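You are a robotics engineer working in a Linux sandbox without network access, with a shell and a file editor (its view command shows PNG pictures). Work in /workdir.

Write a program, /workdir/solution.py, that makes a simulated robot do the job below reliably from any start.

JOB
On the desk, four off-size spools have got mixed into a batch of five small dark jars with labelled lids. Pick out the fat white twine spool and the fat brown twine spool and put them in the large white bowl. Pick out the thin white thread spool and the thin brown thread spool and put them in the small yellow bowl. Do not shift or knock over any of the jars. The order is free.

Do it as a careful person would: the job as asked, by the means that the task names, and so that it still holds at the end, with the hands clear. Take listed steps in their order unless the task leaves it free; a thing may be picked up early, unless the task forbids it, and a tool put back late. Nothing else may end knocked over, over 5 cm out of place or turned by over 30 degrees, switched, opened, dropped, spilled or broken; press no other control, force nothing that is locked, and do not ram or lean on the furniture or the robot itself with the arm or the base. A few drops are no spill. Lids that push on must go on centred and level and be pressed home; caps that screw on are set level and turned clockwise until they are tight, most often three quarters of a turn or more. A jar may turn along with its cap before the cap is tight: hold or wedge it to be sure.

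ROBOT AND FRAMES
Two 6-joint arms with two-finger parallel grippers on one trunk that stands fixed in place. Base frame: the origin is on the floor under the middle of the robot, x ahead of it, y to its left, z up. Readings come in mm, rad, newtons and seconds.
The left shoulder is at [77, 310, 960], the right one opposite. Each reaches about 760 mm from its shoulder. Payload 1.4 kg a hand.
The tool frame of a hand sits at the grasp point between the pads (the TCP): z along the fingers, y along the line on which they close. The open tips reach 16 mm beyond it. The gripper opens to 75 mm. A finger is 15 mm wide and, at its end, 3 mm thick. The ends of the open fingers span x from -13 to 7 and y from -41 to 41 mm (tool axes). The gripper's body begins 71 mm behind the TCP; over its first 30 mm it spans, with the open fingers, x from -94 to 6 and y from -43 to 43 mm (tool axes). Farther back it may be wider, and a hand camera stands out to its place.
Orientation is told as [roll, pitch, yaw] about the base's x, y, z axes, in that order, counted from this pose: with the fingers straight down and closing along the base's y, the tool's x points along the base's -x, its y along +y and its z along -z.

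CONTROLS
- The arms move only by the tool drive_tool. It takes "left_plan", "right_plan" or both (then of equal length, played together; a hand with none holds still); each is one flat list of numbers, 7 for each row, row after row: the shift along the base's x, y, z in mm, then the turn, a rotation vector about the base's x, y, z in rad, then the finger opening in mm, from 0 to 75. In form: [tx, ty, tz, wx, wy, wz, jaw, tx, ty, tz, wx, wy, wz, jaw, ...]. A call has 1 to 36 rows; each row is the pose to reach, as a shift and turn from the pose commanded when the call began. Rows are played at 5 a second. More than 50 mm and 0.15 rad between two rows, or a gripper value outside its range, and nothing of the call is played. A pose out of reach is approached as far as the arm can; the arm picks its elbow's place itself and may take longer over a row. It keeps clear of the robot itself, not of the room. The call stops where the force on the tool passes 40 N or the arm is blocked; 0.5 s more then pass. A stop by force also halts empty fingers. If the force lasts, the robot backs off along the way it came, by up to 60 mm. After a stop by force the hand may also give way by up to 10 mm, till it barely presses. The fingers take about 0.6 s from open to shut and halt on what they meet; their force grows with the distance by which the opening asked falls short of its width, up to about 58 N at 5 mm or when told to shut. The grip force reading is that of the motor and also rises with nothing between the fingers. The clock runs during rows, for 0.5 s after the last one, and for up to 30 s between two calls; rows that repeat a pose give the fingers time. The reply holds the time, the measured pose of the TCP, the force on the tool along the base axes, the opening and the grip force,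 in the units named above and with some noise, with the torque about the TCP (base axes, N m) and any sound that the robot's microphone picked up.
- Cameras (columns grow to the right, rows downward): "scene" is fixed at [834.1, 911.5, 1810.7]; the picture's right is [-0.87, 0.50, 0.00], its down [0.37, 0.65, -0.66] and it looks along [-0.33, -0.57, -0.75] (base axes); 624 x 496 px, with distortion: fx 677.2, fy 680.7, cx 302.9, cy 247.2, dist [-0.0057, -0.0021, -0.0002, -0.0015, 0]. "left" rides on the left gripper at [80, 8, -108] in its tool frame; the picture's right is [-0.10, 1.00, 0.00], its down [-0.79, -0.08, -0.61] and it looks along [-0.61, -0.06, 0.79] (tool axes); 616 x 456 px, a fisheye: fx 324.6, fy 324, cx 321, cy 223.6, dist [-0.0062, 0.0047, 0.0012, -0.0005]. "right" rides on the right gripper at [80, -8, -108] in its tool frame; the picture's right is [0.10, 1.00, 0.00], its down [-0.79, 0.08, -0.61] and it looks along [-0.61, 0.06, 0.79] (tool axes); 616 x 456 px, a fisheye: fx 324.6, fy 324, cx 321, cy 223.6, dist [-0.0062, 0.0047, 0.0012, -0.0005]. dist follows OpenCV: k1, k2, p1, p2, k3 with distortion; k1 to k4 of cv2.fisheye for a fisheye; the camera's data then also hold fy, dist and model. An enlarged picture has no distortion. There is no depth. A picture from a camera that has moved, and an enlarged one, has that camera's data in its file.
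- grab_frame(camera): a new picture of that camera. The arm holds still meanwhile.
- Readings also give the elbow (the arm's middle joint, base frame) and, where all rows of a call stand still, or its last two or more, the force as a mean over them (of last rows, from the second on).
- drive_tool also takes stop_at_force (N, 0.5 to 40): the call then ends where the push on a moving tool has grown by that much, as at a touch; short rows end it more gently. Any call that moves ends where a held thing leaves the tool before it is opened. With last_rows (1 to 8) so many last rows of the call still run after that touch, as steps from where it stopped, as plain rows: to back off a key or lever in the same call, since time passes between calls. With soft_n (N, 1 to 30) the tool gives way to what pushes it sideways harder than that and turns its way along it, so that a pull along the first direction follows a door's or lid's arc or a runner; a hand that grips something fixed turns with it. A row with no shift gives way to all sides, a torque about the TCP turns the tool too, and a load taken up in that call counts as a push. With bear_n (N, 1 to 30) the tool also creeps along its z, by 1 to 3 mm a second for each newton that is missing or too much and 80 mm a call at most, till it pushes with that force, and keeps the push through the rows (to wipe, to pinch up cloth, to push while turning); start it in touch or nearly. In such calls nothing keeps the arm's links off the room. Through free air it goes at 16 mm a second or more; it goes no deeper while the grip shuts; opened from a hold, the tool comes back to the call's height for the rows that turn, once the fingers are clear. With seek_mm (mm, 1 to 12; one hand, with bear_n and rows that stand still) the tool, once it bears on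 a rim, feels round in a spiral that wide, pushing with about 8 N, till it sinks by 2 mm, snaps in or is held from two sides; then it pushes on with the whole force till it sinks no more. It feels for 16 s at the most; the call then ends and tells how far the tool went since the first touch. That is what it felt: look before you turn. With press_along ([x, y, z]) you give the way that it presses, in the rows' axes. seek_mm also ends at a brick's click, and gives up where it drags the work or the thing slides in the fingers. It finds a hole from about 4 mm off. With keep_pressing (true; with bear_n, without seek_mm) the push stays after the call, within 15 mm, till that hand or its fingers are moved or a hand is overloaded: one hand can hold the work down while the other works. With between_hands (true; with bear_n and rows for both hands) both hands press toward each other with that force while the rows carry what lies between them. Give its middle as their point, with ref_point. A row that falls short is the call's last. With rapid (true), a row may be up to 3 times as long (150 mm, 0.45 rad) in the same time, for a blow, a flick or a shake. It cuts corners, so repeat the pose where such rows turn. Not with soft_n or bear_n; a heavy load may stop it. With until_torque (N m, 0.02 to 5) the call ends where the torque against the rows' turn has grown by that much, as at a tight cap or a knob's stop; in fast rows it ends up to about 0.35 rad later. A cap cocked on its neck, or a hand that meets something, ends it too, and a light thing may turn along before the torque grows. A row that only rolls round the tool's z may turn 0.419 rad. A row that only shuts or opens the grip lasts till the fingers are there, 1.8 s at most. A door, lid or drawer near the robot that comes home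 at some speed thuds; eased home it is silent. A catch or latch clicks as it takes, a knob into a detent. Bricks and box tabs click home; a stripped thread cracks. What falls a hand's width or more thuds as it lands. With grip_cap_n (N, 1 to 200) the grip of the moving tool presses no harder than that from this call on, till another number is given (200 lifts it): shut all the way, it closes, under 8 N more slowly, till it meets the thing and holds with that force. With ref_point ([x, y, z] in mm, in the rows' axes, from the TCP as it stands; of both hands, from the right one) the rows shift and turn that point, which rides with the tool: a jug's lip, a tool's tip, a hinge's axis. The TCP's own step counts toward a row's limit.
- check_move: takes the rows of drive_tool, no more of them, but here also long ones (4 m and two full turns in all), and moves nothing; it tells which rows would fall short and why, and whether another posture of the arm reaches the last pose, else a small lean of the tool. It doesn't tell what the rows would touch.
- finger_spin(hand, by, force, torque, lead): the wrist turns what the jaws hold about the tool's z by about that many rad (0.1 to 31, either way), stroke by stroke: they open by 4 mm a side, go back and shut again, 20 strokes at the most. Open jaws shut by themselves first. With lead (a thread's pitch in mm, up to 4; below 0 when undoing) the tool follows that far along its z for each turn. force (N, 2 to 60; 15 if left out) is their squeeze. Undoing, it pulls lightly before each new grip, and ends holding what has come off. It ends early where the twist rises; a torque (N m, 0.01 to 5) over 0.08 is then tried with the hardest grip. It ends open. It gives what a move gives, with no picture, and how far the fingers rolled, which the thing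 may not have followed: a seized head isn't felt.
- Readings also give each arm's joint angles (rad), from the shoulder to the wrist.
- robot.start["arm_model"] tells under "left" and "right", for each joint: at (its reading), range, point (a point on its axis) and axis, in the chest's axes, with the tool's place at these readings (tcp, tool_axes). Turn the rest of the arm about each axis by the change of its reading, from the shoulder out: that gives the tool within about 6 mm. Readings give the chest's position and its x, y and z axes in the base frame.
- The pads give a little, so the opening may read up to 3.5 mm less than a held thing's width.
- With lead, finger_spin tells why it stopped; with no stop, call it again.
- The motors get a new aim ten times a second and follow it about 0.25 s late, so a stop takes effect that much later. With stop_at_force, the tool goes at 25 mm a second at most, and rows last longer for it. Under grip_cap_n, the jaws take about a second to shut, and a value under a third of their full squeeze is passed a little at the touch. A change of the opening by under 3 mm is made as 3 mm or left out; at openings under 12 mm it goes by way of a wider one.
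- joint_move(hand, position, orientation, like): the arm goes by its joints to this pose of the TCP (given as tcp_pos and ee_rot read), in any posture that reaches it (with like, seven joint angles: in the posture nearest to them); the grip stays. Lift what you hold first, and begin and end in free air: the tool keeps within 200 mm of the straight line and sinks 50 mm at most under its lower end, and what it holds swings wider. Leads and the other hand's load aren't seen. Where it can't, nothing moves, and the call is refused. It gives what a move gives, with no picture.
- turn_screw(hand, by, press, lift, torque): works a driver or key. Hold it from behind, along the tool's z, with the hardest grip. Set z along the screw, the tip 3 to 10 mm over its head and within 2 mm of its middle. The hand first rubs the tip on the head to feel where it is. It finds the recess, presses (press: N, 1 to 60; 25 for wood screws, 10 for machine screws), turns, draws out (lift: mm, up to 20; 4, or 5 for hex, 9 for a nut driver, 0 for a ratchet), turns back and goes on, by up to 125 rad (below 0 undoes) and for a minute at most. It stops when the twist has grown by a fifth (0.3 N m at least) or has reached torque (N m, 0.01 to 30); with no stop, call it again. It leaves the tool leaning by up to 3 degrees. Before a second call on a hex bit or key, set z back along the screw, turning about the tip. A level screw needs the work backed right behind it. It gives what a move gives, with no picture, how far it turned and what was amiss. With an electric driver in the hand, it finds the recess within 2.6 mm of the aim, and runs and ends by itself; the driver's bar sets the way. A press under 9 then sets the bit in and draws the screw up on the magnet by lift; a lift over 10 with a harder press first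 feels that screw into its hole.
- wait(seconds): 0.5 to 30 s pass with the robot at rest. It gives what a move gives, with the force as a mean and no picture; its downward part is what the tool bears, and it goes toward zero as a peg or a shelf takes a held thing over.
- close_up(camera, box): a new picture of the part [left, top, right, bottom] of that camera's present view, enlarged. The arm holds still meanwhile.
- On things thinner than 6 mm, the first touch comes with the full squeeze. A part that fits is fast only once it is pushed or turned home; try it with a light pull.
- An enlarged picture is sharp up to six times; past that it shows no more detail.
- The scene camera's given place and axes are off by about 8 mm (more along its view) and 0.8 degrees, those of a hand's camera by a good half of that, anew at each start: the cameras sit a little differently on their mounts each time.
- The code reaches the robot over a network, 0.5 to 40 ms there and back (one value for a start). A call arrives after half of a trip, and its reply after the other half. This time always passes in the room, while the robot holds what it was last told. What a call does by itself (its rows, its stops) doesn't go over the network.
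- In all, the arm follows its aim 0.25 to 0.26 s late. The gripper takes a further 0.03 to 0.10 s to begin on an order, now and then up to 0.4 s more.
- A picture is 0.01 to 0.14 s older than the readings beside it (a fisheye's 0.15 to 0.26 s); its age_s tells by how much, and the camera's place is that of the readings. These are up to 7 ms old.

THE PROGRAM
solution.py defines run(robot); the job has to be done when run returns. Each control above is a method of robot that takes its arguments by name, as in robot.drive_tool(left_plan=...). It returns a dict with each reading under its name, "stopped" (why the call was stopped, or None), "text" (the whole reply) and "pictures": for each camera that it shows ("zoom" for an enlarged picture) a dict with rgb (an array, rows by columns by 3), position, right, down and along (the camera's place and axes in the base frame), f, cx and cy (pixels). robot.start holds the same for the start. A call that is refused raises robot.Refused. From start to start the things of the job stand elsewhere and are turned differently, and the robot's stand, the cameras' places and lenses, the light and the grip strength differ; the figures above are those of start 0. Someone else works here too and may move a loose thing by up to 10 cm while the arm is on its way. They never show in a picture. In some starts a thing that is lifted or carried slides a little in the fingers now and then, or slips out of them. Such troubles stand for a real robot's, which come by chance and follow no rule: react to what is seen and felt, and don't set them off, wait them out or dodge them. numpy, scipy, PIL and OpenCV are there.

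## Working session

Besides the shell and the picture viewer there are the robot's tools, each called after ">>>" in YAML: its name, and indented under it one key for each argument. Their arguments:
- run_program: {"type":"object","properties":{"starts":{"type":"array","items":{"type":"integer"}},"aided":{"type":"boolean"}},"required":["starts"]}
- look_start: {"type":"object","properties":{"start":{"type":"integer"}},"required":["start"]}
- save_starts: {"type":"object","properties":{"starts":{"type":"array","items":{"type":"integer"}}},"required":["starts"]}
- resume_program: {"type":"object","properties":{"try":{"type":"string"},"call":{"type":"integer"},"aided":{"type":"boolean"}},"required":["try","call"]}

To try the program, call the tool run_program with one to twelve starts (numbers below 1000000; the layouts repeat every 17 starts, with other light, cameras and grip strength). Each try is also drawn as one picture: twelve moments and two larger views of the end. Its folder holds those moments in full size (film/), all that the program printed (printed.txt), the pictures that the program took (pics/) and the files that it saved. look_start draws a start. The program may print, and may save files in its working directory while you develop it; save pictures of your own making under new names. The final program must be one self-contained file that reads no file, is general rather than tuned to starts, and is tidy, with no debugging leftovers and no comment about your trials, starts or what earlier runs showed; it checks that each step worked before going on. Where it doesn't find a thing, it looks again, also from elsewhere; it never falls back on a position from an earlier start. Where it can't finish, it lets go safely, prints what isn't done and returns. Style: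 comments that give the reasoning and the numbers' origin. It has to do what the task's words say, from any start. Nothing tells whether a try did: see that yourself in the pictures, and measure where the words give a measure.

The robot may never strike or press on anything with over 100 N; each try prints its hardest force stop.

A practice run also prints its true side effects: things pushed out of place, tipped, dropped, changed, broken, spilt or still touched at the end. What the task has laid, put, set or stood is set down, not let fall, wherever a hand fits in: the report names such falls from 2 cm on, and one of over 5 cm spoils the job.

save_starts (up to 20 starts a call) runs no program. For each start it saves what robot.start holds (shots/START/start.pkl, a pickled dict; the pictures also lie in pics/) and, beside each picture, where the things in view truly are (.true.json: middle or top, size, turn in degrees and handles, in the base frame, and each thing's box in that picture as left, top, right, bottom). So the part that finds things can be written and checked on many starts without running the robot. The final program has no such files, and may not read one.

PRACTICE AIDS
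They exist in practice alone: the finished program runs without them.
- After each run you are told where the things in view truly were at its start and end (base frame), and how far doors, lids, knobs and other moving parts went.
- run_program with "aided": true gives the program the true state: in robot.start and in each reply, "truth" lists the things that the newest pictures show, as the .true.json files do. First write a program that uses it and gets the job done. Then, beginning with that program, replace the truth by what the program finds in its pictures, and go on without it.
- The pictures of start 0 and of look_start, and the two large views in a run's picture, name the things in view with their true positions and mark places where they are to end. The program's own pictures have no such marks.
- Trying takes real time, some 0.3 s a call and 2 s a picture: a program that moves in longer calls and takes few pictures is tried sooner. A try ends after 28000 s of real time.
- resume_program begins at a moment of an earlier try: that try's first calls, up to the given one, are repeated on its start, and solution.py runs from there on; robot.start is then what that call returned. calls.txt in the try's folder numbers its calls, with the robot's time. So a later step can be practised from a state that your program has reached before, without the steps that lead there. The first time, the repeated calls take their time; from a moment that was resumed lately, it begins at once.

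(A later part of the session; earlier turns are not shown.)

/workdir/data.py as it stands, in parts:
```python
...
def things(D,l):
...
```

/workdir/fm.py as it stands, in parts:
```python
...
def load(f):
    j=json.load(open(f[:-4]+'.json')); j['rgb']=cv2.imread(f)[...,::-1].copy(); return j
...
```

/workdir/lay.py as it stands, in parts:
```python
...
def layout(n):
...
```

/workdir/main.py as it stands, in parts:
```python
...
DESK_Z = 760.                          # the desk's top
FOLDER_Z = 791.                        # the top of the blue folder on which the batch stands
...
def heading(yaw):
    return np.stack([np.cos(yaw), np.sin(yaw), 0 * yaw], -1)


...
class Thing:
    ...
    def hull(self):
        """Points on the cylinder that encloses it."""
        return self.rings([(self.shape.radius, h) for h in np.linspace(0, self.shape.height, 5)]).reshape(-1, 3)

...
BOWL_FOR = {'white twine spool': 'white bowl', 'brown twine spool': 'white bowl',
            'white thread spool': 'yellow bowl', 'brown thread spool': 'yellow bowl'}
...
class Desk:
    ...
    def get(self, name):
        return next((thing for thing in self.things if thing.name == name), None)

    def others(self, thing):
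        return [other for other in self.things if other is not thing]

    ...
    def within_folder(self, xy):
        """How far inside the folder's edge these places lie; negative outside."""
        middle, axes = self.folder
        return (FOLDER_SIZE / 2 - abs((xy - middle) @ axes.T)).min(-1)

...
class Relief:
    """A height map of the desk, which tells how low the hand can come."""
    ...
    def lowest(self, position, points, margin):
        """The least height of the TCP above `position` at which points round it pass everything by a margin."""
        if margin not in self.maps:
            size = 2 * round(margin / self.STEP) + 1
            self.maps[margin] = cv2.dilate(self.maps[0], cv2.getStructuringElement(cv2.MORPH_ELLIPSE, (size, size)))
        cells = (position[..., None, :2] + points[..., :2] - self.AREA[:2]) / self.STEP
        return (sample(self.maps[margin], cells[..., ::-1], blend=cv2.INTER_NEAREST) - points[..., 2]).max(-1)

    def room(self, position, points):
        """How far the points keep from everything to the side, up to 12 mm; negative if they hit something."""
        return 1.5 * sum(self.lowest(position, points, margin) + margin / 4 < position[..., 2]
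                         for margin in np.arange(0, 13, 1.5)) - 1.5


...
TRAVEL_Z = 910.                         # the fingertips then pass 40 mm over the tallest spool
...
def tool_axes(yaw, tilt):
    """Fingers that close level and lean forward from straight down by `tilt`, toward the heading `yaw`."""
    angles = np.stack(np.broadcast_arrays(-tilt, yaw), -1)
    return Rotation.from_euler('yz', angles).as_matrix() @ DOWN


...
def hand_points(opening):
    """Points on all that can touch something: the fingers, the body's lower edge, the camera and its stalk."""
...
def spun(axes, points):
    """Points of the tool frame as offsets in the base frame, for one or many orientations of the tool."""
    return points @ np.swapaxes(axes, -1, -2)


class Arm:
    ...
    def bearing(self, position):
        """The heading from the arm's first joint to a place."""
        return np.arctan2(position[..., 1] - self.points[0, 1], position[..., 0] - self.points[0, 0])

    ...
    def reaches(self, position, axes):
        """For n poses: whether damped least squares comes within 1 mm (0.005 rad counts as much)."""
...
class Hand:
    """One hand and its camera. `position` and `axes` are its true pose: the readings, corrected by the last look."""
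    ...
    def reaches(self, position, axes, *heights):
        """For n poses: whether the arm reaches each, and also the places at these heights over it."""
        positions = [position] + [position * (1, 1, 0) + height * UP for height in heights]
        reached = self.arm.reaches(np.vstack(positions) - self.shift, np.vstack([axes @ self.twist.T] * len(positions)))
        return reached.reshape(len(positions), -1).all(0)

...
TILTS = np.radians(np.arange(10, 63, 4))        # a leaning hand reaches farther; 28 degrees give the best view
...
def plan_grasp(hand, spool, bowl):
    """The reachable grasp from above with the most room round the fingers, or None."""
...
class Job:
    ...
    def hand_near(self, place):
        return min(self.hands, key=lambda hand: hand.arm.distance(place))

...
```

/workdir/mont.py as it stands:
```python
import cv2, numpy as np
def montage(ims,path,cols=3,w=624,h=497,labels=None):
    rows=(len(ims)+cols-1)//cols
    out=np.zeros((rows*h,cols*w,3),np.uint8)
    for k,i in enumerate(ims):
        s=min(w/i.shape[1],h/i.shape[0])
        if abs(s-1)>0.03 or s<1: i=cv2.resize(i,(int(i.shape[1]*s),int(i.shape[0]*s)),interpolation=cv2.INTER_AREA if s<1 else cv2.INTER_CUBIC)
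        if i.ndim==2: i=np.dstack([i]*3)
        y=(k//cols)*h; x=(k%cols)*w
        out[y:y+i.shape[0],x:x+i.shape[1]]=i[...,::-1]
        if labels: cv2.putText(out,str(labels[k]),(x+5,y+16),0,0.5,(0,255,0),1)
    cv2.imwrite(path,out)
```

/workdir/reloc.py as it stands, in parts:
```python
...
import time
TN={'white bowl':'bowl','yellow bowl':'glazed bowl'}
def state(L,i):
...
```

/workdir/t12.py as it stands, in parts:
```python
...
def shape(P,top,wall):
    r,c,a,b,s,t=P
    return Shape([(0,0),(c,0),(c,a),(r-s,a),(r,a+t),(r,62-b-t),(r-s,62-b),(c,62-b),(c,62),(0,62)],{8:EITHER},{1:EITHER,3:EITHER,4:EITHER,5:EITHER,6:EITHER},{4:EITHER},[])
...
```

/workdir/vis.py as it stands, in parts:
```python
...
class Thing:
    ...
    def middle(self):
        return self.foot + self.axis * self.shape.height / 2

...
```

```bash
cd /workdir; cat runs/016_start201/printed.txt | head -50; grep -n "GRASP\|REST\|SETBACK\|LETGO\|DROP\|RELAY" runs/016_start201/verbose.txt | cut -c1-220; cat show.py
```

```text
INJECT {2: (3, 0.678522296284209), 5: (2, 0.4534677484794595)}
RELAY None
Looking again, as the brown twine spool or a neighbour has been moved.
DROP brown twine spool [489.9, 207.3, 896.4]
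Looking again, as the brown twine spool has slipped out of the fingers.
Looking again, as the brown twine spool has slipped out of the fingers.
Done: all four spools have been seen in their bowls.
calls 226 looks 97 real 1841s cpu 349s {'drive_tool': 1214, 'grab_frame': 84, 'close_up': 162}
9:GRASP white twine spool [545.7, 56.9, 822.0] [0. 0. 1.] ('tilt', 30.0, 'yaw', -26.6, 'bearing', -26.6, 'open', 73.0, 'room', 12.0) 0.9s
19:REST [534.2, 307.9, 799.0] wish [535.5, 308.3, 786.0] tilt 30.0 yaw 1.0 0.8s
26:REST [534.3, 308.6, 798.9] wish [535.5, 309.0, 786.0] tilt 30.0 yaw 1.1 0.9s
39:LETGO gap 1.3
44:GRASP brown twine spool [578.9, -22.5, 822.0] [-0. -0.  1.] ('tilt', 38.0, 'yaw', -31.9, 'bearing', -31.9, 'open', 73.0, 'room', 12.0) 0.6s
50:SETBACK the brown twine spool or a neighbour has been moved
51:GRASP brown twine spool [615.3, 8.2, 822.0] [-0.  0.  1.] ('tilt', 50.0, 'yaw', 2.3, 'bearing', -27.7, 'open', 67.0, 'room', 9.0) 0.5s
70:REST [479.7, 293.5, 804.9] wish [515.0, 309.2, 786.0] tilt 50.0 yaw 1.2 0.9s
76:DROP brown twine spool
77:SETBACK the brown twine spool has slipped out of the fingers
108:GRASP brown thread spool [567.4, -146.3, 817.0] [-0.  0.  1.] ('tilt', 30.0, 'yaw', 16.8, 'bearing', 16.8, 'open', 50.6, 'room', 12.0) 0.9s
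120:REST [508.7, -306.9, 792.0] wish [510.0, -307.1, 785.5] tilt 30.0 yaw -0.9 0.9s
127:REST [508.8, -307.1, 792.0] wish [510.1, -307.3, 785.5] tilt 30.0 yaw -0.9 0.9s
140:LETGO gap 1.2
145:GRASP white thread spool [601.6, -85.9, 817.0] [ 0. -0.  1.] ('tilt', 38.0, 'yaw', 21.6, 'bearing', 21.6, 'open', 50.6, 'room', 12.0) 0.6s
162:REST [473.8, -312.8, 799.0] wish [498.7, -307.9, 785.5] tilt 38.0 yaw -1.0 0.9s
170:REST [474.1, -302.9, 799.5] wish [499.0, -307.9, 785.5] tilt 38.0 yaw -1.0 1.0s
183:LETGO gap 0.5
192:GRASP brown twine spool [486.8, 168.8, 783.8] [ 0.08  1.   -0.02] ('tilt', 22.0, 'yaw', -95.1, 'bearing', -17.1, 'open', 73.8, 'room', 12.0) 0.5s
206:REST [475.4, 308.5, 803.2] wish [514.6, 308.5, 786.0] tilt 18.0 yaw 1.1 0.8s
210:SETBACK the brown twine spool has slipped out of the fingers
220:GRASP brown twine spool [469.6, 142.3, 783.7] [0.32 0.95 0.02] ('tilt', 34.0, 'yaw', 68.9, 'bearing', -21.1, 'open', 75.0, 'room', 10.5) 0.4s
234:REST [475.4, 295.4, 805.5] wish [514.5, 307.2, 786.0] tilt 34.0 yaw 15.9 0.9s
241:REST [475.0, 308.1, 803.0] wish [514.2, 308.1, 786.0] tilt 30.0 yaw 1.0 0.9s
248:REST [475.2, 308.5, 802.7] wish [514.3, 308.5, 786.0] tilt 30.0 yaw 1.1 0.9s
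261:LETGO gap 1.3
import sys,pickle,glob
from main import *
from mont import montage
def overlay(l,k=1.5,crop=None,truth=False):
    v=View(l['pic']); v.eye,v.axes=l['pose']
    im=cv2.resize(l['pic']['rgb'],None,fx=k,fy=k,interpolation=cv2.INTER_CUBIC); im=(255*(im/255.)**.75).astype(np.uint8)
    T=[(Thing(n,m,a),(0,255,0) if s>SURE else (255,160,0) if s>FAIR else (255,0,0)) for n,m,a,s in l['after']]
    if l.get('load'):
        n,m,a,s=l['load']; T.append((Thing(n,l['position']+l['axes']@m,l['axes']@a),(255,0,255)))
    for t,c in T:
        e=t.edges(v.eye)
        for u in v.project(e.place[e.shown]):
            if abs(u).max()<2000: cv2.circle(im,tuple(int(x) for x in (u+.5)*k),1,c,-1)
    b=cv2.resize(l['blind'],im.shape[1::-1],interpolation=cv2.INTER_NEAREST)
    cv2.drawContours(im,cv2.findContours(b,cv2.RETR_LIST,cv2.CHAIN_APPROX_NONE)[0],-1,(0,200,255),1)
    if crop: im=im[int(crop[1]*k):int(crop[3]*k),int(crop[0]*k):int(crop[2]*k)]
    return im
if __name__=='__main__':
    run=glob.glob(f'runs/{sys.argv[1]}*')[0]; L=pickle.load(open(run+'/looks.pkl','rb'))
    ids=[int(x) for x in sys.argv[2].split(',')]
    crop=eval(sys.argv[3]) if len(sys.argv)>3 else None
    cols=min(len(ids),3 if len(ids)>4 else 2); w=1500//cols
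    H,W=L[ids[0]]['blind'].shape; cw,ch=(crop[2]-crop[0],crop[3]-crop[1]) if crop else (W,H)
    ims=[overlay(L[i],w/cw,crop) for i in ids]
    montage(ims,'tmp/m.png',cols,w,int(w*ch/cw)+1,[f'L{i}' for i in ids])
```

```bash
cd /workdir; sed -n 192,222p runs/016_start201/verbose.txt | cut -c1-260; sed -n 22,42p runs/016_start203/verbose.txt | cut -c1-220
```

```text
GRASP brown twine spool [486.8, 168.8, 783.8] [ 0.08  1.   -0.02] ('tilt', 22.0, 'yaw', -95.1, 'bearing', -17.1, 'open', 73.8, 'room', 12.0) 0.5s
  #165 l move by [39.2, 62.4, -57.9] to [486.8, 168.8, 910.0] err [-0.2, -2.0, 0.1] rot [0.6, -0.7, -0.4] lead -3.2 w 74.1 F [-5.8, 0.9, -0.3]  
  #166 L67 look ok=True cam [6.7, -1.7, -1.3] [-1.3, 1.9, -0.3] wbo0 ybo27 j37 j47 j25 j45 j21 wtw0 btw65 bth27 wth35  3.2s
  #167 l move by [-3.2, 5.2, -27.3] to [487.1, 168.8, 884.7] err [0.7, -1.6, -5.7] rot [-0.4, 1.1, -0.4] lead 2.5 w 74.1 F [4.9, -1.1, 1.2]  
  #168 L68 look ok=True cam [-2.0, -0.1, -1.0] [0.1, -0.3, 0.1] wbo29 ybo39 j23 j37 j33 j45 j20 wtw0 btw59 bth22 wth21  3.5s
  #169 l move by [0.9, 1.6, -22.3] to [487.2, 168.7, 855.4] err [0.8, 0.1, 3.0] rot [-0.1, -0.6, 0.1] lead -0.5 w 74.1 F [2.4, -1.4, 0.7]  
  #170 L69 look ok=True cam [-0.4, -0.3, -1.0] [-0.3, -0.0, -0.0] wbo35 ybo23 j20 j38 j33 j44 j19 wtw0 btw63 bth0 wth-1  3.4s
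  #171 l move by [-0.3, 0.6, -22.6] to [487.4, 168.8, 835.2] err [0.4, -0.2, 6.2] rot [-0.2, -0.8, 0.1] lead -6.8 w 74.1 F [-0.7, 1.2, 1.2]  
  #172 L70 look ok=True cam [-0.5, -0.0, -0.3] [-0.2, -0.1, 0.1] wbo40 ybo0 j14 j33 j27 j37 j22 wtw0 btw61 bth0 wth0  3.1s
  #173 l move by [-0.1, 0.5, -28.8] to [487.4, 168.8, 812.7] err [-0.5, 0.6, -0.7] rot [-0.1, 0.2, -0.2] lead -6.1 w 74.1 F [-1.1, 0.4, 0.7]  
  #174 L71 look ok=True cam [-0.8, -0.6, 0.5] [0.2, -0.2, 0.2] wbo39 ybo0 j0 j15 j21 j36 j23 wtw0 btw54 bth0 wth0  2.9s
  #175 l move by [0.7, -0.0, -27.5] to [487.4, 168.9, 784.5] err [1.7, -0.1, 1.3] rot [0.0, -0.2, -0.1] lead -7.4 w 74.1 F [-0.7, 0.3, 1.5]  
  #176 L72 look ok=True cam [-0.1, 0.5, 0.0] [-0.3, -0.1, -0.1] wbo38 ybo0 j0 j12 j0 j8 j18 wtw0 btw49 bth0 wth0  3.5s
  #177 l move   lead -3.1 w 44.2 F [3.3, -1.1, -0.5]  
REST [475.4, 308.5, 803.2] wish [514.6, 308.5, 786.0] tilt 18.0 yaw 1.1 0.8s
  #178 l move by [0.0, 0.0, 113.7] to [487.2, 168.0, 895.7] err [-2.7, 2.7, -6.7]  lead 3.6 w 44.5 F [5.3, -1.0, -0.7]  
  #179 L73 look ok=True cam [1.8, 1.5, -0.5] [0.3, 0.6, -0.1] wbo29 ybo32 j34 j47 j34 j45 j22 wtw0 bth0 wth8  3.4s
     load [-0.1, 0.0, -2.6] [ 0.92 -0.02 -0.39] 0.28 at [485.6, 173.4, 890.7] tilt 88.4 TRUE [([489.0, 175.0, 866.0], 72)]
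SETBACK the brown twine spool has slipped out of the fingers
  #180 l move by [-4.3, 61.7, 0.0] to [481.2, 234.2, 888.3] err [4.8, -60.6, -0.6]  lead 0.0 w 0.0 F [-0.8, -0.1, -0.2] stopped in row 1 (left hand): the held thing left the tool; the commanded pose is now the measured one 
  #181 l move by [0.0, 0.0, 34.3] to [486.0, 173.7, 922.0] err [-2.0, 0.3, -7.7]  lead 7.7 w 0.0 F [0.2, -0.4, -1.8]  
  #182 l move by [-254.0, 306.0, 95.7] to [230.0, 480.0, 1010.0] err [2.9, -1.5, 7.8] rot [0.4, 0.5, -0.9] lead -0.0 w 0.0 F [-2.4, -3.0, -1.9]  
  #183 L74 look ok=True cam [-1.0, -1.1, -2.8] [0.0, 0.2, 0.0] wbo72 ybo0 j0 j0 j0 j0 j69 wtw67 bth0 wth0 btw55 [('NEW', 'brown twine spool', [470.2, 141.9, 783.8], [0.3, 0.9, 0.0])] 6.9s
  #184 L75 look ok=True cam [8.0, -0.2, -2.3] [-0.2, 0.3, -0.4] wbo17 ybo31 j79 j60 j68 j55 j67 wtw0 bth35 wth27 btw57  7.1s
  #185 L76 look ok=True cam [-5.0, -3.3, 2.1] [0.3, -0.2, 0.1] wbo81 ybo0 j0 j0 j0 j0 j0 wtw67 bth0 wth0 btw58  1.2s
  #186 L77 look ok=True cam [4.0, 3.3, -1.6] [-0.3, 0.1, -0.1] wbo0 ybo60 j75 j0 j67 j0 j11 wtw0 bth52 wth60 btw0  1.1s
  #187 l move by [217.3, -381.9, -57.8] to [450.2, 96.6, 960.0] err [-2.0, 2.2, 3.0] rot [-0.4, -0.2, 1.2] lead -3.0 w 0.0 F [-4.7, 2.2, -1.2]  
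  #188 L78 look ok=True cam [-0.7, 0.8, 2.5] [2.2, 0.6, -0.1] wbo61 ybo68 j0 j37 j0 j0 j40 wtw60 bth50 wth49 btw49  0.7s
GRASP brown twine spool [469.6, 142.3, 783.7] [0.32 0.95 0.02] ('tilt', 34.0, 'yaw', 68.9, 'bearing', -21.1, 'open', 75.0, 'room', 10.5) 0.4s
  #189 l move by [23.2, 39.7, -52.4] to [469.6, 142.3, 910.0] err [1.2, -1.0, 0.1] rot [-0.5, 0.5, -0.8] lead -3.1 w 74.8 F [-5.7, 3.6, 0.2]  
  #190 L79 look ok=True cam [-2.1, -5.6, -5.0] [1.7, -0.1, -0.1] wbo70 ybo0 j0 j49 j0 j0 j52 wtw42 bth0 wth0 btw56  1.3s
SETBACK the white twine spool has slipped out of the fingers
  #26 l move   lead 7.7 w 0.0 F [1.3, -1.3, -1.3]  
  #27 l move by [0.0, 0.0, 44.7] to [493.5, 58.2, 914.3] err [0.6, -0.8, -0.3]  lead 8.0 w 0.0 F [-0.7, 0.1, -1.2]  
  #28 l move by [-264.0, 422.7, 96.0] to [230.1, 480.1, 1010.0] err [2.7, -2.3, 8.1] rot [0.5, -0.6, 0.0] lead -0.1 w 0.0 F [-1.6, -3.9, -2.3]  
  #29 L5 look ok=True cam [-4.2, -8.3, -3.5] [0.2, 0.0, 0.1] wbo59 ybo55 j0 btw64 j65 bth57 wth52 j58 j34 j43 wtw49 [('NEW', 'white twine spool', [480.7, 122.4, 784.4], [-0.1, 1.0, 0.0])] 7.0s
  #30 L6 look ok=True cam [-1.1, 0.9, -0.7] [-0.1, -0.1, -0.0] wbo48 ybo72 j65 btw64 j64 bth57 wth53 j57 j47 j43 wtw52  0.6s
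  #31 L7 look ok=True cam [-0.8, -0.1, 2.8] [0.2, -0.1, 0.1] wbo63 ybo0 j0 btw46 j56 bth15 wth25 j56 j0 j42 wtw46  1.3s
  #32 L8 look ok=True cam [-1.1, 0.2, -0.5] [-0.1, -0.1, -0.0] wbo0 ybo84 j68 btw63 j0 bth57 wth53 j60 j39 j27 wtw0  1.0s
  #33 l move by [210.6, -393.7, -58.1] to [443.4, 84.1, 960.0] err [0.6, 4.8, 3.3] rot [-0.2, -0.2, 0.4] lead -3.4 w 0.0 F [-5.5, 3.7, -2.7]  
  #34 L9 look ok=True cam [3.0, -1.3, 2.0] [0.1, 0.7, 0.7] wbo72 ybo77 j28 btw72 j43 bth56 wth50 j6 j0 j48 wtw66  1.1s
GRASP white twine spool [480.9, 122.1, 783.8] [-0.11  0.99  0.  ] None 0.5s
  #35 l move by [-216.7, 391.2, 46.0] to [230.1, 480.1, 1010.0] err [0.1, -4.1, -3.1] rot [-0.2, -0.0, -0.4] lead -0.4 w 0.0 F [-1.7, -3.8, -2.5]  
  #36 r move   lead 0.4 w 75.0 F [0.3, 0.7, -0.6]  
  #37 r move by [269.0, 179.4, -49.6] to [500.1, -299.9, 960.0] err [-1.7, -2.2, 2.7] rot [0.3, -0.2, -0.4] lead -2.3 w 75.0 F [-5.8, -0.3, -1.9]  
  #39 r move by [-9.2, 99.4, -2.7] to [489.2, -202.7, 960.0] err [-1.1, 0.4, 0.7] rot [0.1, 0.1, 0.3] lead -3.0 w 75.0 F [-7.3, -1.6, -3.5]  
  #41 r move by [-30.9, 92.0, -0.7] to [457.2, -110.3, 960.0] err [0.8, -1.2, -3.6] rot [-0.3, 0.3, -0.1] lead 0.6 w 75.0 F [-1.6, -0.4, -1.2]  
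  #43 r move by [-0.8, 1.2, 3.6] to [457.2, -110.3, 960.0] err [1.1, 0.2, 2.0] rot [-0.0, -0.0, 0.1] lead -1.4 w 75.0 F [0.0, -0.7, -0.6]  
  #44 L10 look ok=True cam [-3.3, -8.4, 3.2] [1.3, 3.8, -2.9] wbo55 ybo77 j18 btw73 j57 bth66 wth51 j43 j42 j39 wtw62  0.9s
GRASP white twine spool [480.7, 122.2, 783.7] [-0.11  0.99  0.  ] None 0.3s
SETBACK there is no way to grip the white twine spool
  #45 r move by [-222.4, -358.7, 49.4] to [230.1, -479.9, 1010.0] err [2.1, 4.8, -3.1] rot [-0.0, -0.2, 0.3] lead 1.7 w 75.0 F [-1.4, 2.7, -1.2]  
```

```bash
cd /workdir; python show.py 016_start201 71,72,73,79 >/dev/null; python - <<'E'
import pickle,numpy as np
L=pickle.load(open('runs/016_start201/looks.pkl','rb'))
for i in (71,72,73,74):
    print(i,[(t['name'],t['centre'],t.get('tilt')) for t in L[i]['truth'] if 'twine' in t['name']], L[i].get('position'))
E
sed -n 175,185p runs/016_start201/calls.txt | cut -c1-300
```

```text
71 [('twine spool', [540.0, 315.0, 798.0], 0), ('twine spool', [492.0, 172.0, 782.0], 90)] [486.71663698 168.9585288  812.04719891]
72 [('twine spool', [540.0, 315.0, 798.0], 0), ('twine spool', [492.0, 172.0, 782.0], 90)] [488.9088654  169.03020942 786.36608054]
73 [('twine spool', [540.0, 315.0, 798.0], 0), ('twine spool', [489.0, 175.0, 866.0], 72)] [485.46047139 172.56228227 888.26570215]
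74 [('twine spool', [540.0, 315.0, 798.0], 0), ('twine spool', [474.0, 144.0, 782.0], 90)] None
175 428.5 s drive_tool
176 428.5 s grab_frame
177 435.2 s drive_tool
178 440.1 s drive_tool
179 440.1 s grab_frame
180 444.5 s drive_tool
181 445.9 s drive_tool
182 453.0 s drive_tool
183 453.0 s close_up
184 459.8 s close_up
185 466.8 s close_up
```

View /workdir/tmp/m.png

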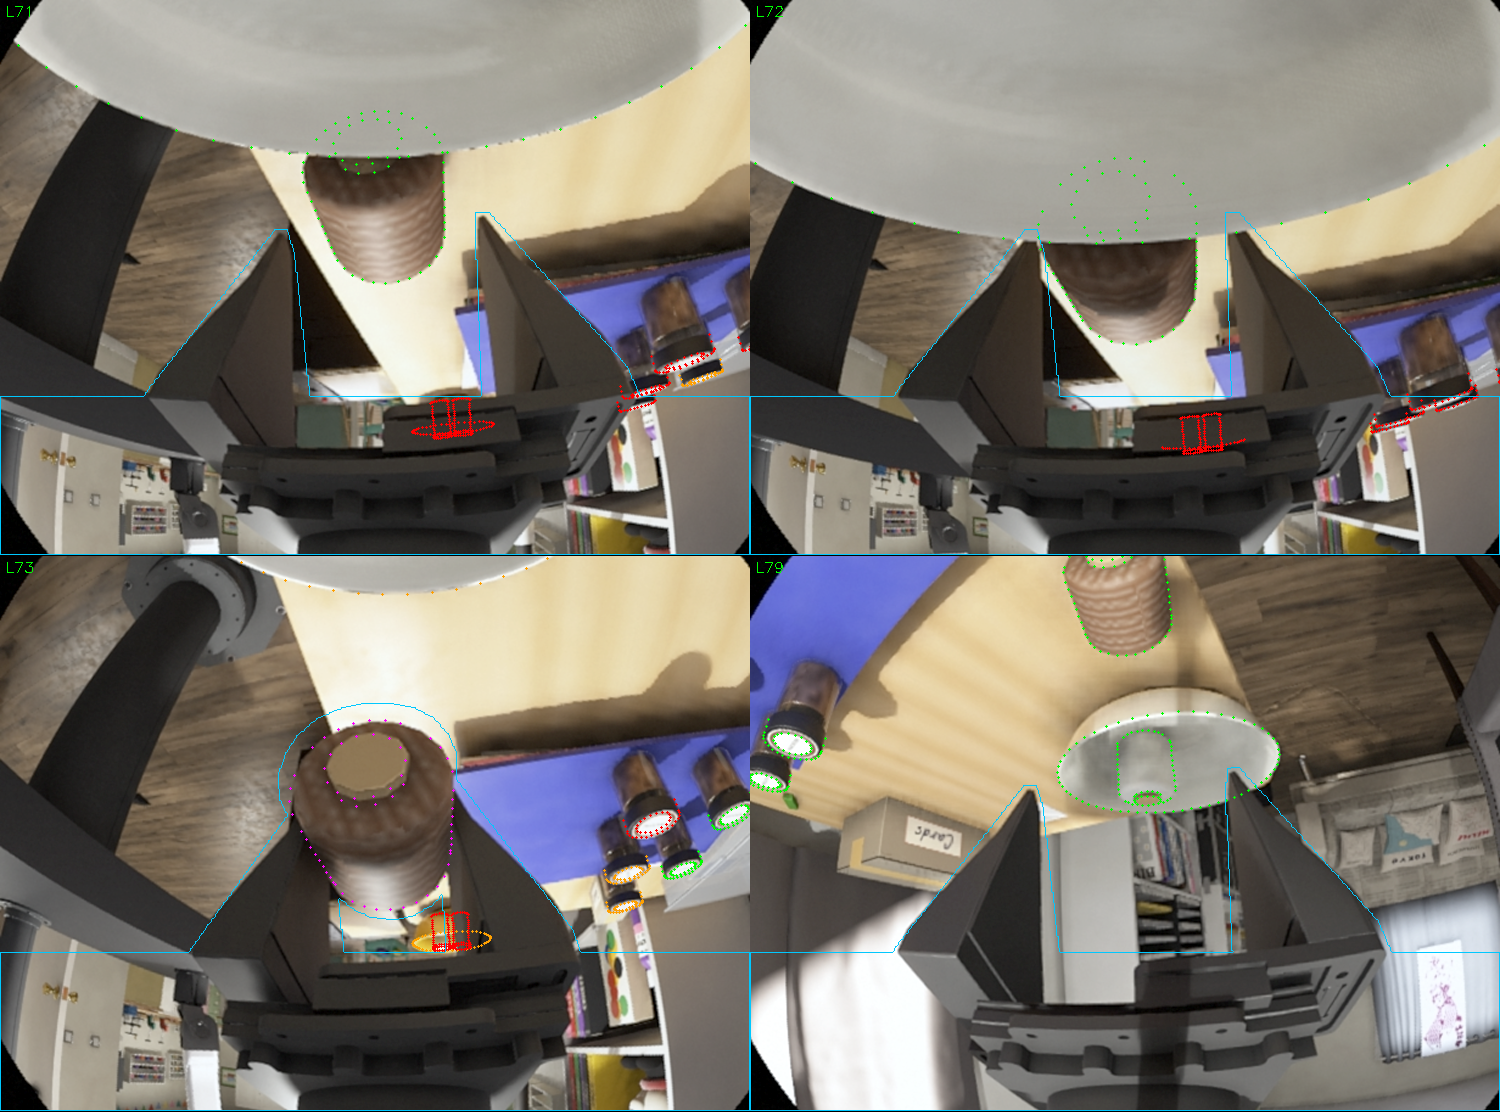

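```bash
cd /workdir; python show.py 016_start203 5,9 >/dev/null; cat lay.py | head -40; cat > t30.py <<'E'
from reloc import *
import types
L=pickle.load(open('runs/016_start203/looks.pkl','rb'))
d,v,l=state(L,10); 
start=pickle.load(open('shots/0/start.pkl','rb'))
rob=types.SimpleNamespace(start=start)
sp=d.get('white twine spool'); print(sp.middle,sp.axis,d.folder,d.within_folder(sp.middle[:2]), d.get('white bowl').middle)
for side in ('left','right'):
    hand=Hand(rob,side,d)
    swing, tilt = (a.ravel() for a in np.meshgrid(np.radians(np.arange(-180, 180, 6)), TILTS))
    axes = tool_axes(hand.arm.bearing(sp.middle) + swing, tilt)
    position=np.tile(sp.middle,(len(axes),1))
    skew = abs(axes[:, :, 1] @ sp.axis)
    ok=((skew < .12) | (skew > .995)); re=hand.reaches(position,axes,TRAVEL_Z)
    rel=Relief(d,d.others(sp))
    for i in np.flatnonzero(ok&re):
        if round(np.degrees(tilt[i])) not in (10,22,34): continue
        span=sp.span(axes[i,:,1]); op=min(span+10,75)
        print(side,round(np.degrees(swing[i])),round(np.degrees(tilt[i])),round(span),rel.room(position[i],spun(axes[i],hand_points(op))), np.round([rel.lowest(position[i],spun(axes[i],hand_points(op)),m)-position[i,2] for m in (0,1.5,3,6)],1))
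E
python t30.py
```

```text
from main import *
import pickle,glob,json
def layout(n):
    start=pickle.load(open(f'shots/{n}/start.pkl','rb')); T=[]
    for f in glob.glob(f'shots/{n}/pics/*.true.json'):
        t=json.load(open(f)); t=t if isinstance(t,list) else t['things']
        if 'scene' in f: T=t+T
        else: T+=t
    class R: pass
    r=R(); r.start=start; job=Job(r); d=job.desk
    def uniq(name):
        out=[]
        for t in T:
            if name in t['name'] and (name!='bowl' or t['name']=='bowl') and not any(np.linalg.norm(np.subtract(t['centre'],c))<3 for c in out): out.append(t['centre'])
        return out
    tw,th,J=uniq('twine'),uniq('thread'),uniq('jar')
    for o in((189,-90),(189,5),(109,5),(159,-180)):
        c=[tw[0][0]+o[0],tw[0][1]+o[1],816]
        if not any(np.linalg.norm(np.subtract(c,j))<3 for j in J): J.append(c)
    d.things=[Thing('white bowl',uniq('bowl')[0]),Thing('yellow bowl',uniq('glazed bowl')[0]),Thing('white twine spool',tw[0]),Thing('brown twine spool',tw[1]),Thing('brown thread spool',th[0]),Thing('white thread spool',th[1])]+[Thing('jar',j) for j in J]
    d.folder=np.add(tw[0][:2],(134,-85)),turn(np.radians(7)*UP).T[:2,:2]
    return job
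def desc(h,s,g): return g and f"t{np.degrees(np.arccos(-g.axes[2,2])):.0f} s{np.degrees(np.arctan2(g.axes[1,2],g.axes[0,2])-h.arm.bearing(s.middle)):.0f} r{g.room:.0f} m{g.merit:.0f}"
if __name__=='__main__':
  for n in range(17):
    job=layout(n); d=job.desk; out=[]
    for name in sorted(BOWL_FOR,key=job.urgency):
        s=d.get(name); b=d.get(BOWL_FOR[name]); h=job.hand_for(b); g=plan_grasp(h,s,b); o=desc(h,s,g)
        if g is None or g.merit<29.5:
            h2=[x for x in job.hands if x is not h][0]; o=f'{o} / {desc(h2,s,plan_grasp(h2,s,None))}'
        out.append(o); d.things=d.others(s)
    print(n,len(d.things)-2,' | '.join(map(str,out)))
[480.85562442 122.06469272 783.75081464] [-0.1091244   0.99402755  0.00104322] (array([636.45796519, -24.7583537 ]), array([[ 0.99144486,  0.13052619],
       [-0.13052619,  0.99144486]])) -48.377135942771986 [551.75850061 259.41593142 786.        ]
left -66 10 54 -1.5 [4.5 5.1 5.7 6.8]
left -60 10 50 -1.5 [3.3 3.9 4.5 5.6]
left -54 10 56 -1.5 [4.5 5.  5.7 6.8]
left 24 10 66 -1.5 [16.9 17.5 18.3 21.9]
left 30 10 63 -1.5 [16.6 17.2 17.8 20.8]
left -66 22 54 -1.5 [3.5 4.1 4.7 6.3]
left -60 22 50 -1.5 [2.3 2.9 3.5 4.7]
left -54 22 56 -1.5 [3.6 4.2 4.9 6. ]
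left 24 22 66 -1.5 [17.4 17.9 19.  22.6]
left 30 22 63 -1.5 [17.  17.6 18.2 21.5]
left -66 34 54 -1.5 [4.3 5.3 6.  7.1]
left -60 34 50 -1.5 [1.9 2.8 4.3 5.9]
left -54 34 56 -1.5 [4.1 5.3 5.9 7. ]
left 24 34 66 -1.5 [17.1 17.7 19.3 22.9]
left 30 34 63 -1.5 [16.2 16.7 17.3 19.8]
```

View /workdir/tmp/m.png

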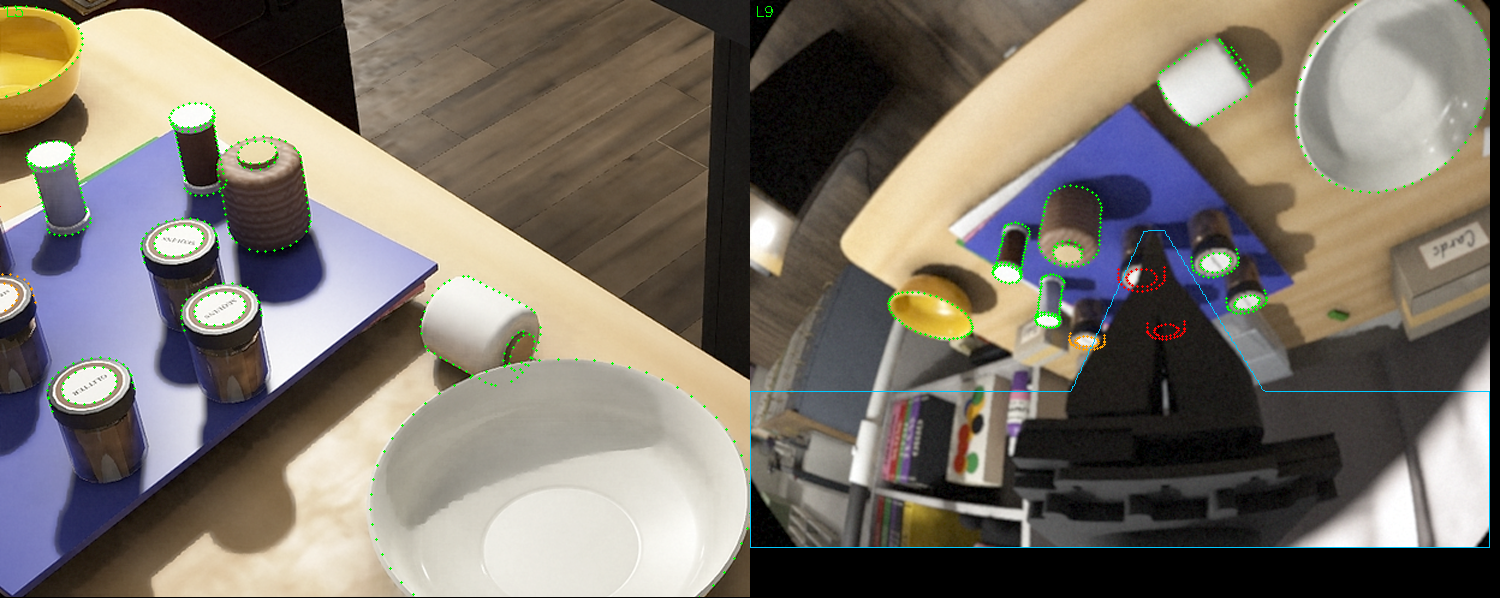

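```bash
cd /workdir; cat > t31.py <<'E'
# coverage: lying spools at random places near the carrying path -> is there a grasp?
import sys
from lay import *
rng=np.random.default_rng(int(sys.argv[1])); res=[]
for k in range(int(sys.argv[2])):
    n=k%17; job=layout(n); d=job.desk
    order=sorted(BOWL_FOR,key=job.urgency); j=rng.integers(4); name=order[j]
    for o in order[:j]: d.things=d.others(d.get(o))
    s=d.get(name); b=d.get(BOWL_FOR[name]); d.things=d.others(s)
    while True:
        p=s.middle+rng.uniform(0,1)*(b.middle-s.middle)+np.r_[rng.normal(size=2)*35,0]
        t=Thing(name,p,heading(rng.uniform(0,np.pi))); hull=t.hull()
        ins=d.within_folder(hull[:,:2])
        if d.within_folder(p[:2])>5: lev=FOLDER_Z
        elif ins.max()<-3: lev=DESK_Z
        else: continue
        t.middle[2]=lev+t.shape.radius
        if p[0]>455 and all(np.linalg.norm((hull-o.middle)[:,:2],axis=1).min()>o.shape.radius*(.85 if o.is_bowl else 1) and np.linalg.norm((p-o.middle)[:2])>o.shape.radius for o in d.things): break
    d.things.append(t); h=job.hand_near(b.middle); g=plan_grasp(h,t,b)
    g2=g or plan_grasp([x for x in job.hands if x is not h][0],t,None)
    res.append((name.split()[1],lev,g is not None,g2 is not None))
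    if g2 is None: print('none',n,name,t.middle.round(),t.axis.round(2),'folder',d.within_folder(p[:2]).round(),'bowl',(np.linalg.norm((p-b.middle)[:2])-b.shape.radius).round())
for kind in ('twine','thread'):
    for lev in (DESK_Z,FOLDER_Z):
        r=[x for x in res if x[:2]==(kind,lev)]; print(kind,lev,len(r),sum(x[2] for x in r),sum(x[3] for x in r))
E
time python t31.py 0 120
```

```text
none 3 white twine spool [579. 128. 784.] [-0.86  0.5   0.  ] folder -91.0 bowl 37.0
none 5 white thread spool [ 553. -234.  773.] [0.96 0.28 0.  ] folder -30.0 bowl 69.0
none 7 brown thread spool [ 456. -241.  773.] [-0.97  0.23  0.  ] folder -42.0 bowl 79.0
none 10 white twine spool [593. 107. 784.] [-0.19  0.98  0.  ] folder -69.0 bowl 26.0
none 15 brown thread spool [ 501. -142.  773.] [0.92 0.39 0.  ] folder -32.0 bowl 60.0
none 16 white twine spool [579. 146. 784.] [0.9  0.43 0.  ] folder -59.0 bowl 28.0
none 0 white thread spool [ 527. -200.  773.] [0.32 0.95 0.  ] folder -43.0 bowl 20.0
none 3 white thread spool [ 577. -231.  773.] [0. 1. 0.] folder -31.0 bowl 48.0
none 4 brown twine spool [578. 138. 784.] [-0.96  0.26  0.  ] folder -57.0 bowl 121.0
none 5 brown twine spool [541.  80. 784.] [0.54 0.84 0.  ] folder -48.0 bowl 33.0
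none 8 white thread spool [ 501. -227.  773.] [1.   0.04 0.  ] folder -17.0 bowl 58.0
none 9 white twine spool [461. 114. 784.] [-1.    0.03  0.  ] folder -41.0 bowl 39.0
none 13 white twine spool [553.  81. 816.] [0.87 0.49 0.  ] folder 52.0 bowl 163.0
none 14 brown thread spool [ 516. -184.  773.] [-0.86  0.51  0.  ] folder -32.0 bowl 63.0
none 16 white twine spool [545. 119. 784.] [-0.1  1.   0. ] folder -37.0 bowl 53.0
none 2 white thread spool [ 475. -278.  773.] [0.19 0.98 0.  ] folder -64.0 bowl 18.0
none 4 brown thread spool [ 496. -167.  773.] [0.67 0.74 0.  ] folder -50.0 bowl 68.0
none 9 brown thread spool [ 465. -183.  773.] [0.38 0.93 0.  ] folder -33.0 bowl 60.0
none 11 brown thread spool [ 473. -239.  773.] [-0.08  1.    0.  ] folder -26.0 bowl 104.0
none 13 brown twine spool [569. 201. 784.] [0.86 0.52 0.  ] folder -65.0 bowl 43.0
none 15 white thread spool [ 620. -152.  773.] [0.98 0.21 0.  ] folder -57.0 bowl 29.0
none 16 brown twine spool [550. 139. 784.] [0.81 0.59 0.  ] folder -55.0 bowl 34.0
none 3 white thread spool [ 562. -242.  773.] [-0.84  0.54  0.  ] folder -39.0 bowl 32.0
none 4 brown thread spool [ 491. -148.  773.] [-0.29  0.96  0.  ] folder -53.0 bowl 87.0
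none 6 white twine spool [509. 118. 784.] [-0.93  0.36  0.  ] folder -46.0 bowl 105.0
none 8 brown thread spool [ 546. -241.  773.] [0.76 0.65 0.  ] folder -36.0 bowl 45.0
none 10 white twine spool [533.  73. 784.] [0.28 0.96 0.  ] folder -42.0 bowl 88.0
none 11 white thread spool [ 600. -261.  773.] [0.41 0.91 0.  ] folder -63.0 bowl 35.0
none 13 brown thread spool [ 485. -150.  773.] [-0.16  0.99  0.  ] folder -38.0 bowl 50.0
none 2 brown twine spool [458. 143. 784.] [-0.86  0.52  0.  ] folder -120.0 bowl 18.0
none 5 brown twine spool [622.  80. 784.] [0.98 0.22 0.  ] folder -38.0 bowl 25.0
none 6 white thread spool [ 607. -194.  773.] [0.94 0.35 0.  ] folder -40.0 bowl 78.0
none 7 white thread spool [ 522. -245.  773.] [-0.35  0.94  0.  ] folder -38.0 bowl 56.0
none 8 brown thread spool [ 520. -264.  773.] [0.57 0.82 0.  ] folder -56.0 bowl 20.0
none 9 white thread spool [ 522. -180.  773.] [0.99 0.13 0.  ] folder -23.0 bowl 47.0
none 10 white twine spool [535. 103. 784.] [-0.98  0.18  0.  ] folder -71.0 bowl 65.0
none 13 brown twine spool [584. 214. 784.] [0.81 0.59 0.  ] folder -76.0 bowl 27.0
none 0 white twine spool [588. 129. 784.] [0.87 0.5  0.  ] folder -41.0 bowl 52.0
none 1 brown thread spool [ 554. -194.  773.] [-0.88  0.48  0.  ] folder -41.0 bowl 18.0
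none 5 white thread spool [ 598. -269.  773.] [-0.14  0.99  0.  ] folder -71.0 bowl 35.0
none 9 brown thread spool [ 568. -199.  773.] [-0.38  0.93  0.  ] folder -47.0 bowl 38.0
none 10 brown thread spool [ 511. -259.  773.] [0.24 0.97 0.  ] folder -50.0 bowl 48.0
none 11 brown thread spool [ 597. -245.  773.] [0.99 0.13 0.  ] folder -47.0 bowl 50.0
none 14 brown thread spool [ 557. -184.  773.] [-0.91  0.42  0.  ] folder -24.0 bowl 71.0
none 16 white thread spool [ 508. -210.  773.] [0.5  0.87 0.  ] folder -50.0 bowl 38.0
none 0 white twine spool [511. 138. 784.] [0.73 0.68 0.  ] folder -60.0 bowl 86.0
none 4 brown thread spool [ 581. -189.  773.] [0.99 0.11 0.  ] folder -32.0 bowl 37.0
none 5 white thread spool [ 536. -254.  773.] [-0.89  0.46  0.  ] folder -48.0 bowl 55.0
none 8 white thread spool [ 477. -230.  773.] [-0.48  0.88  0.  ] folder -21.0 bowl 63.0
none 9 white thread spool [ 600. -190.  773.] [-1.    0.01  0.  ] folder -42.0 bowl 63.0
none 10 brown thread spool [ 461. -222.  773.] [0.5  0.87 0.  ] folder -36.0 bowl 82.0
none 11 brown thread spool [ 629. -274.  773.] [-0.47  0.88  0.  ] folder -79.0 bowl 30.0
none 14 white thread spool [ 555. -205.  773.] [0.99 0.17 0.  ] folder -45.0 bowl 51.0
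none 0 white thread spool [ 611. -176.  773.] [0.98 0.17 0.  ] folder -30.0 bowl 59.0
twine 760.0 33 16 16
twine 791.0 19 18 18
thread 760.0 39 3 3
thread 791.0 29 28 29
real	1m6.702s
user	1m4.163s
sys	0m3.142s
```

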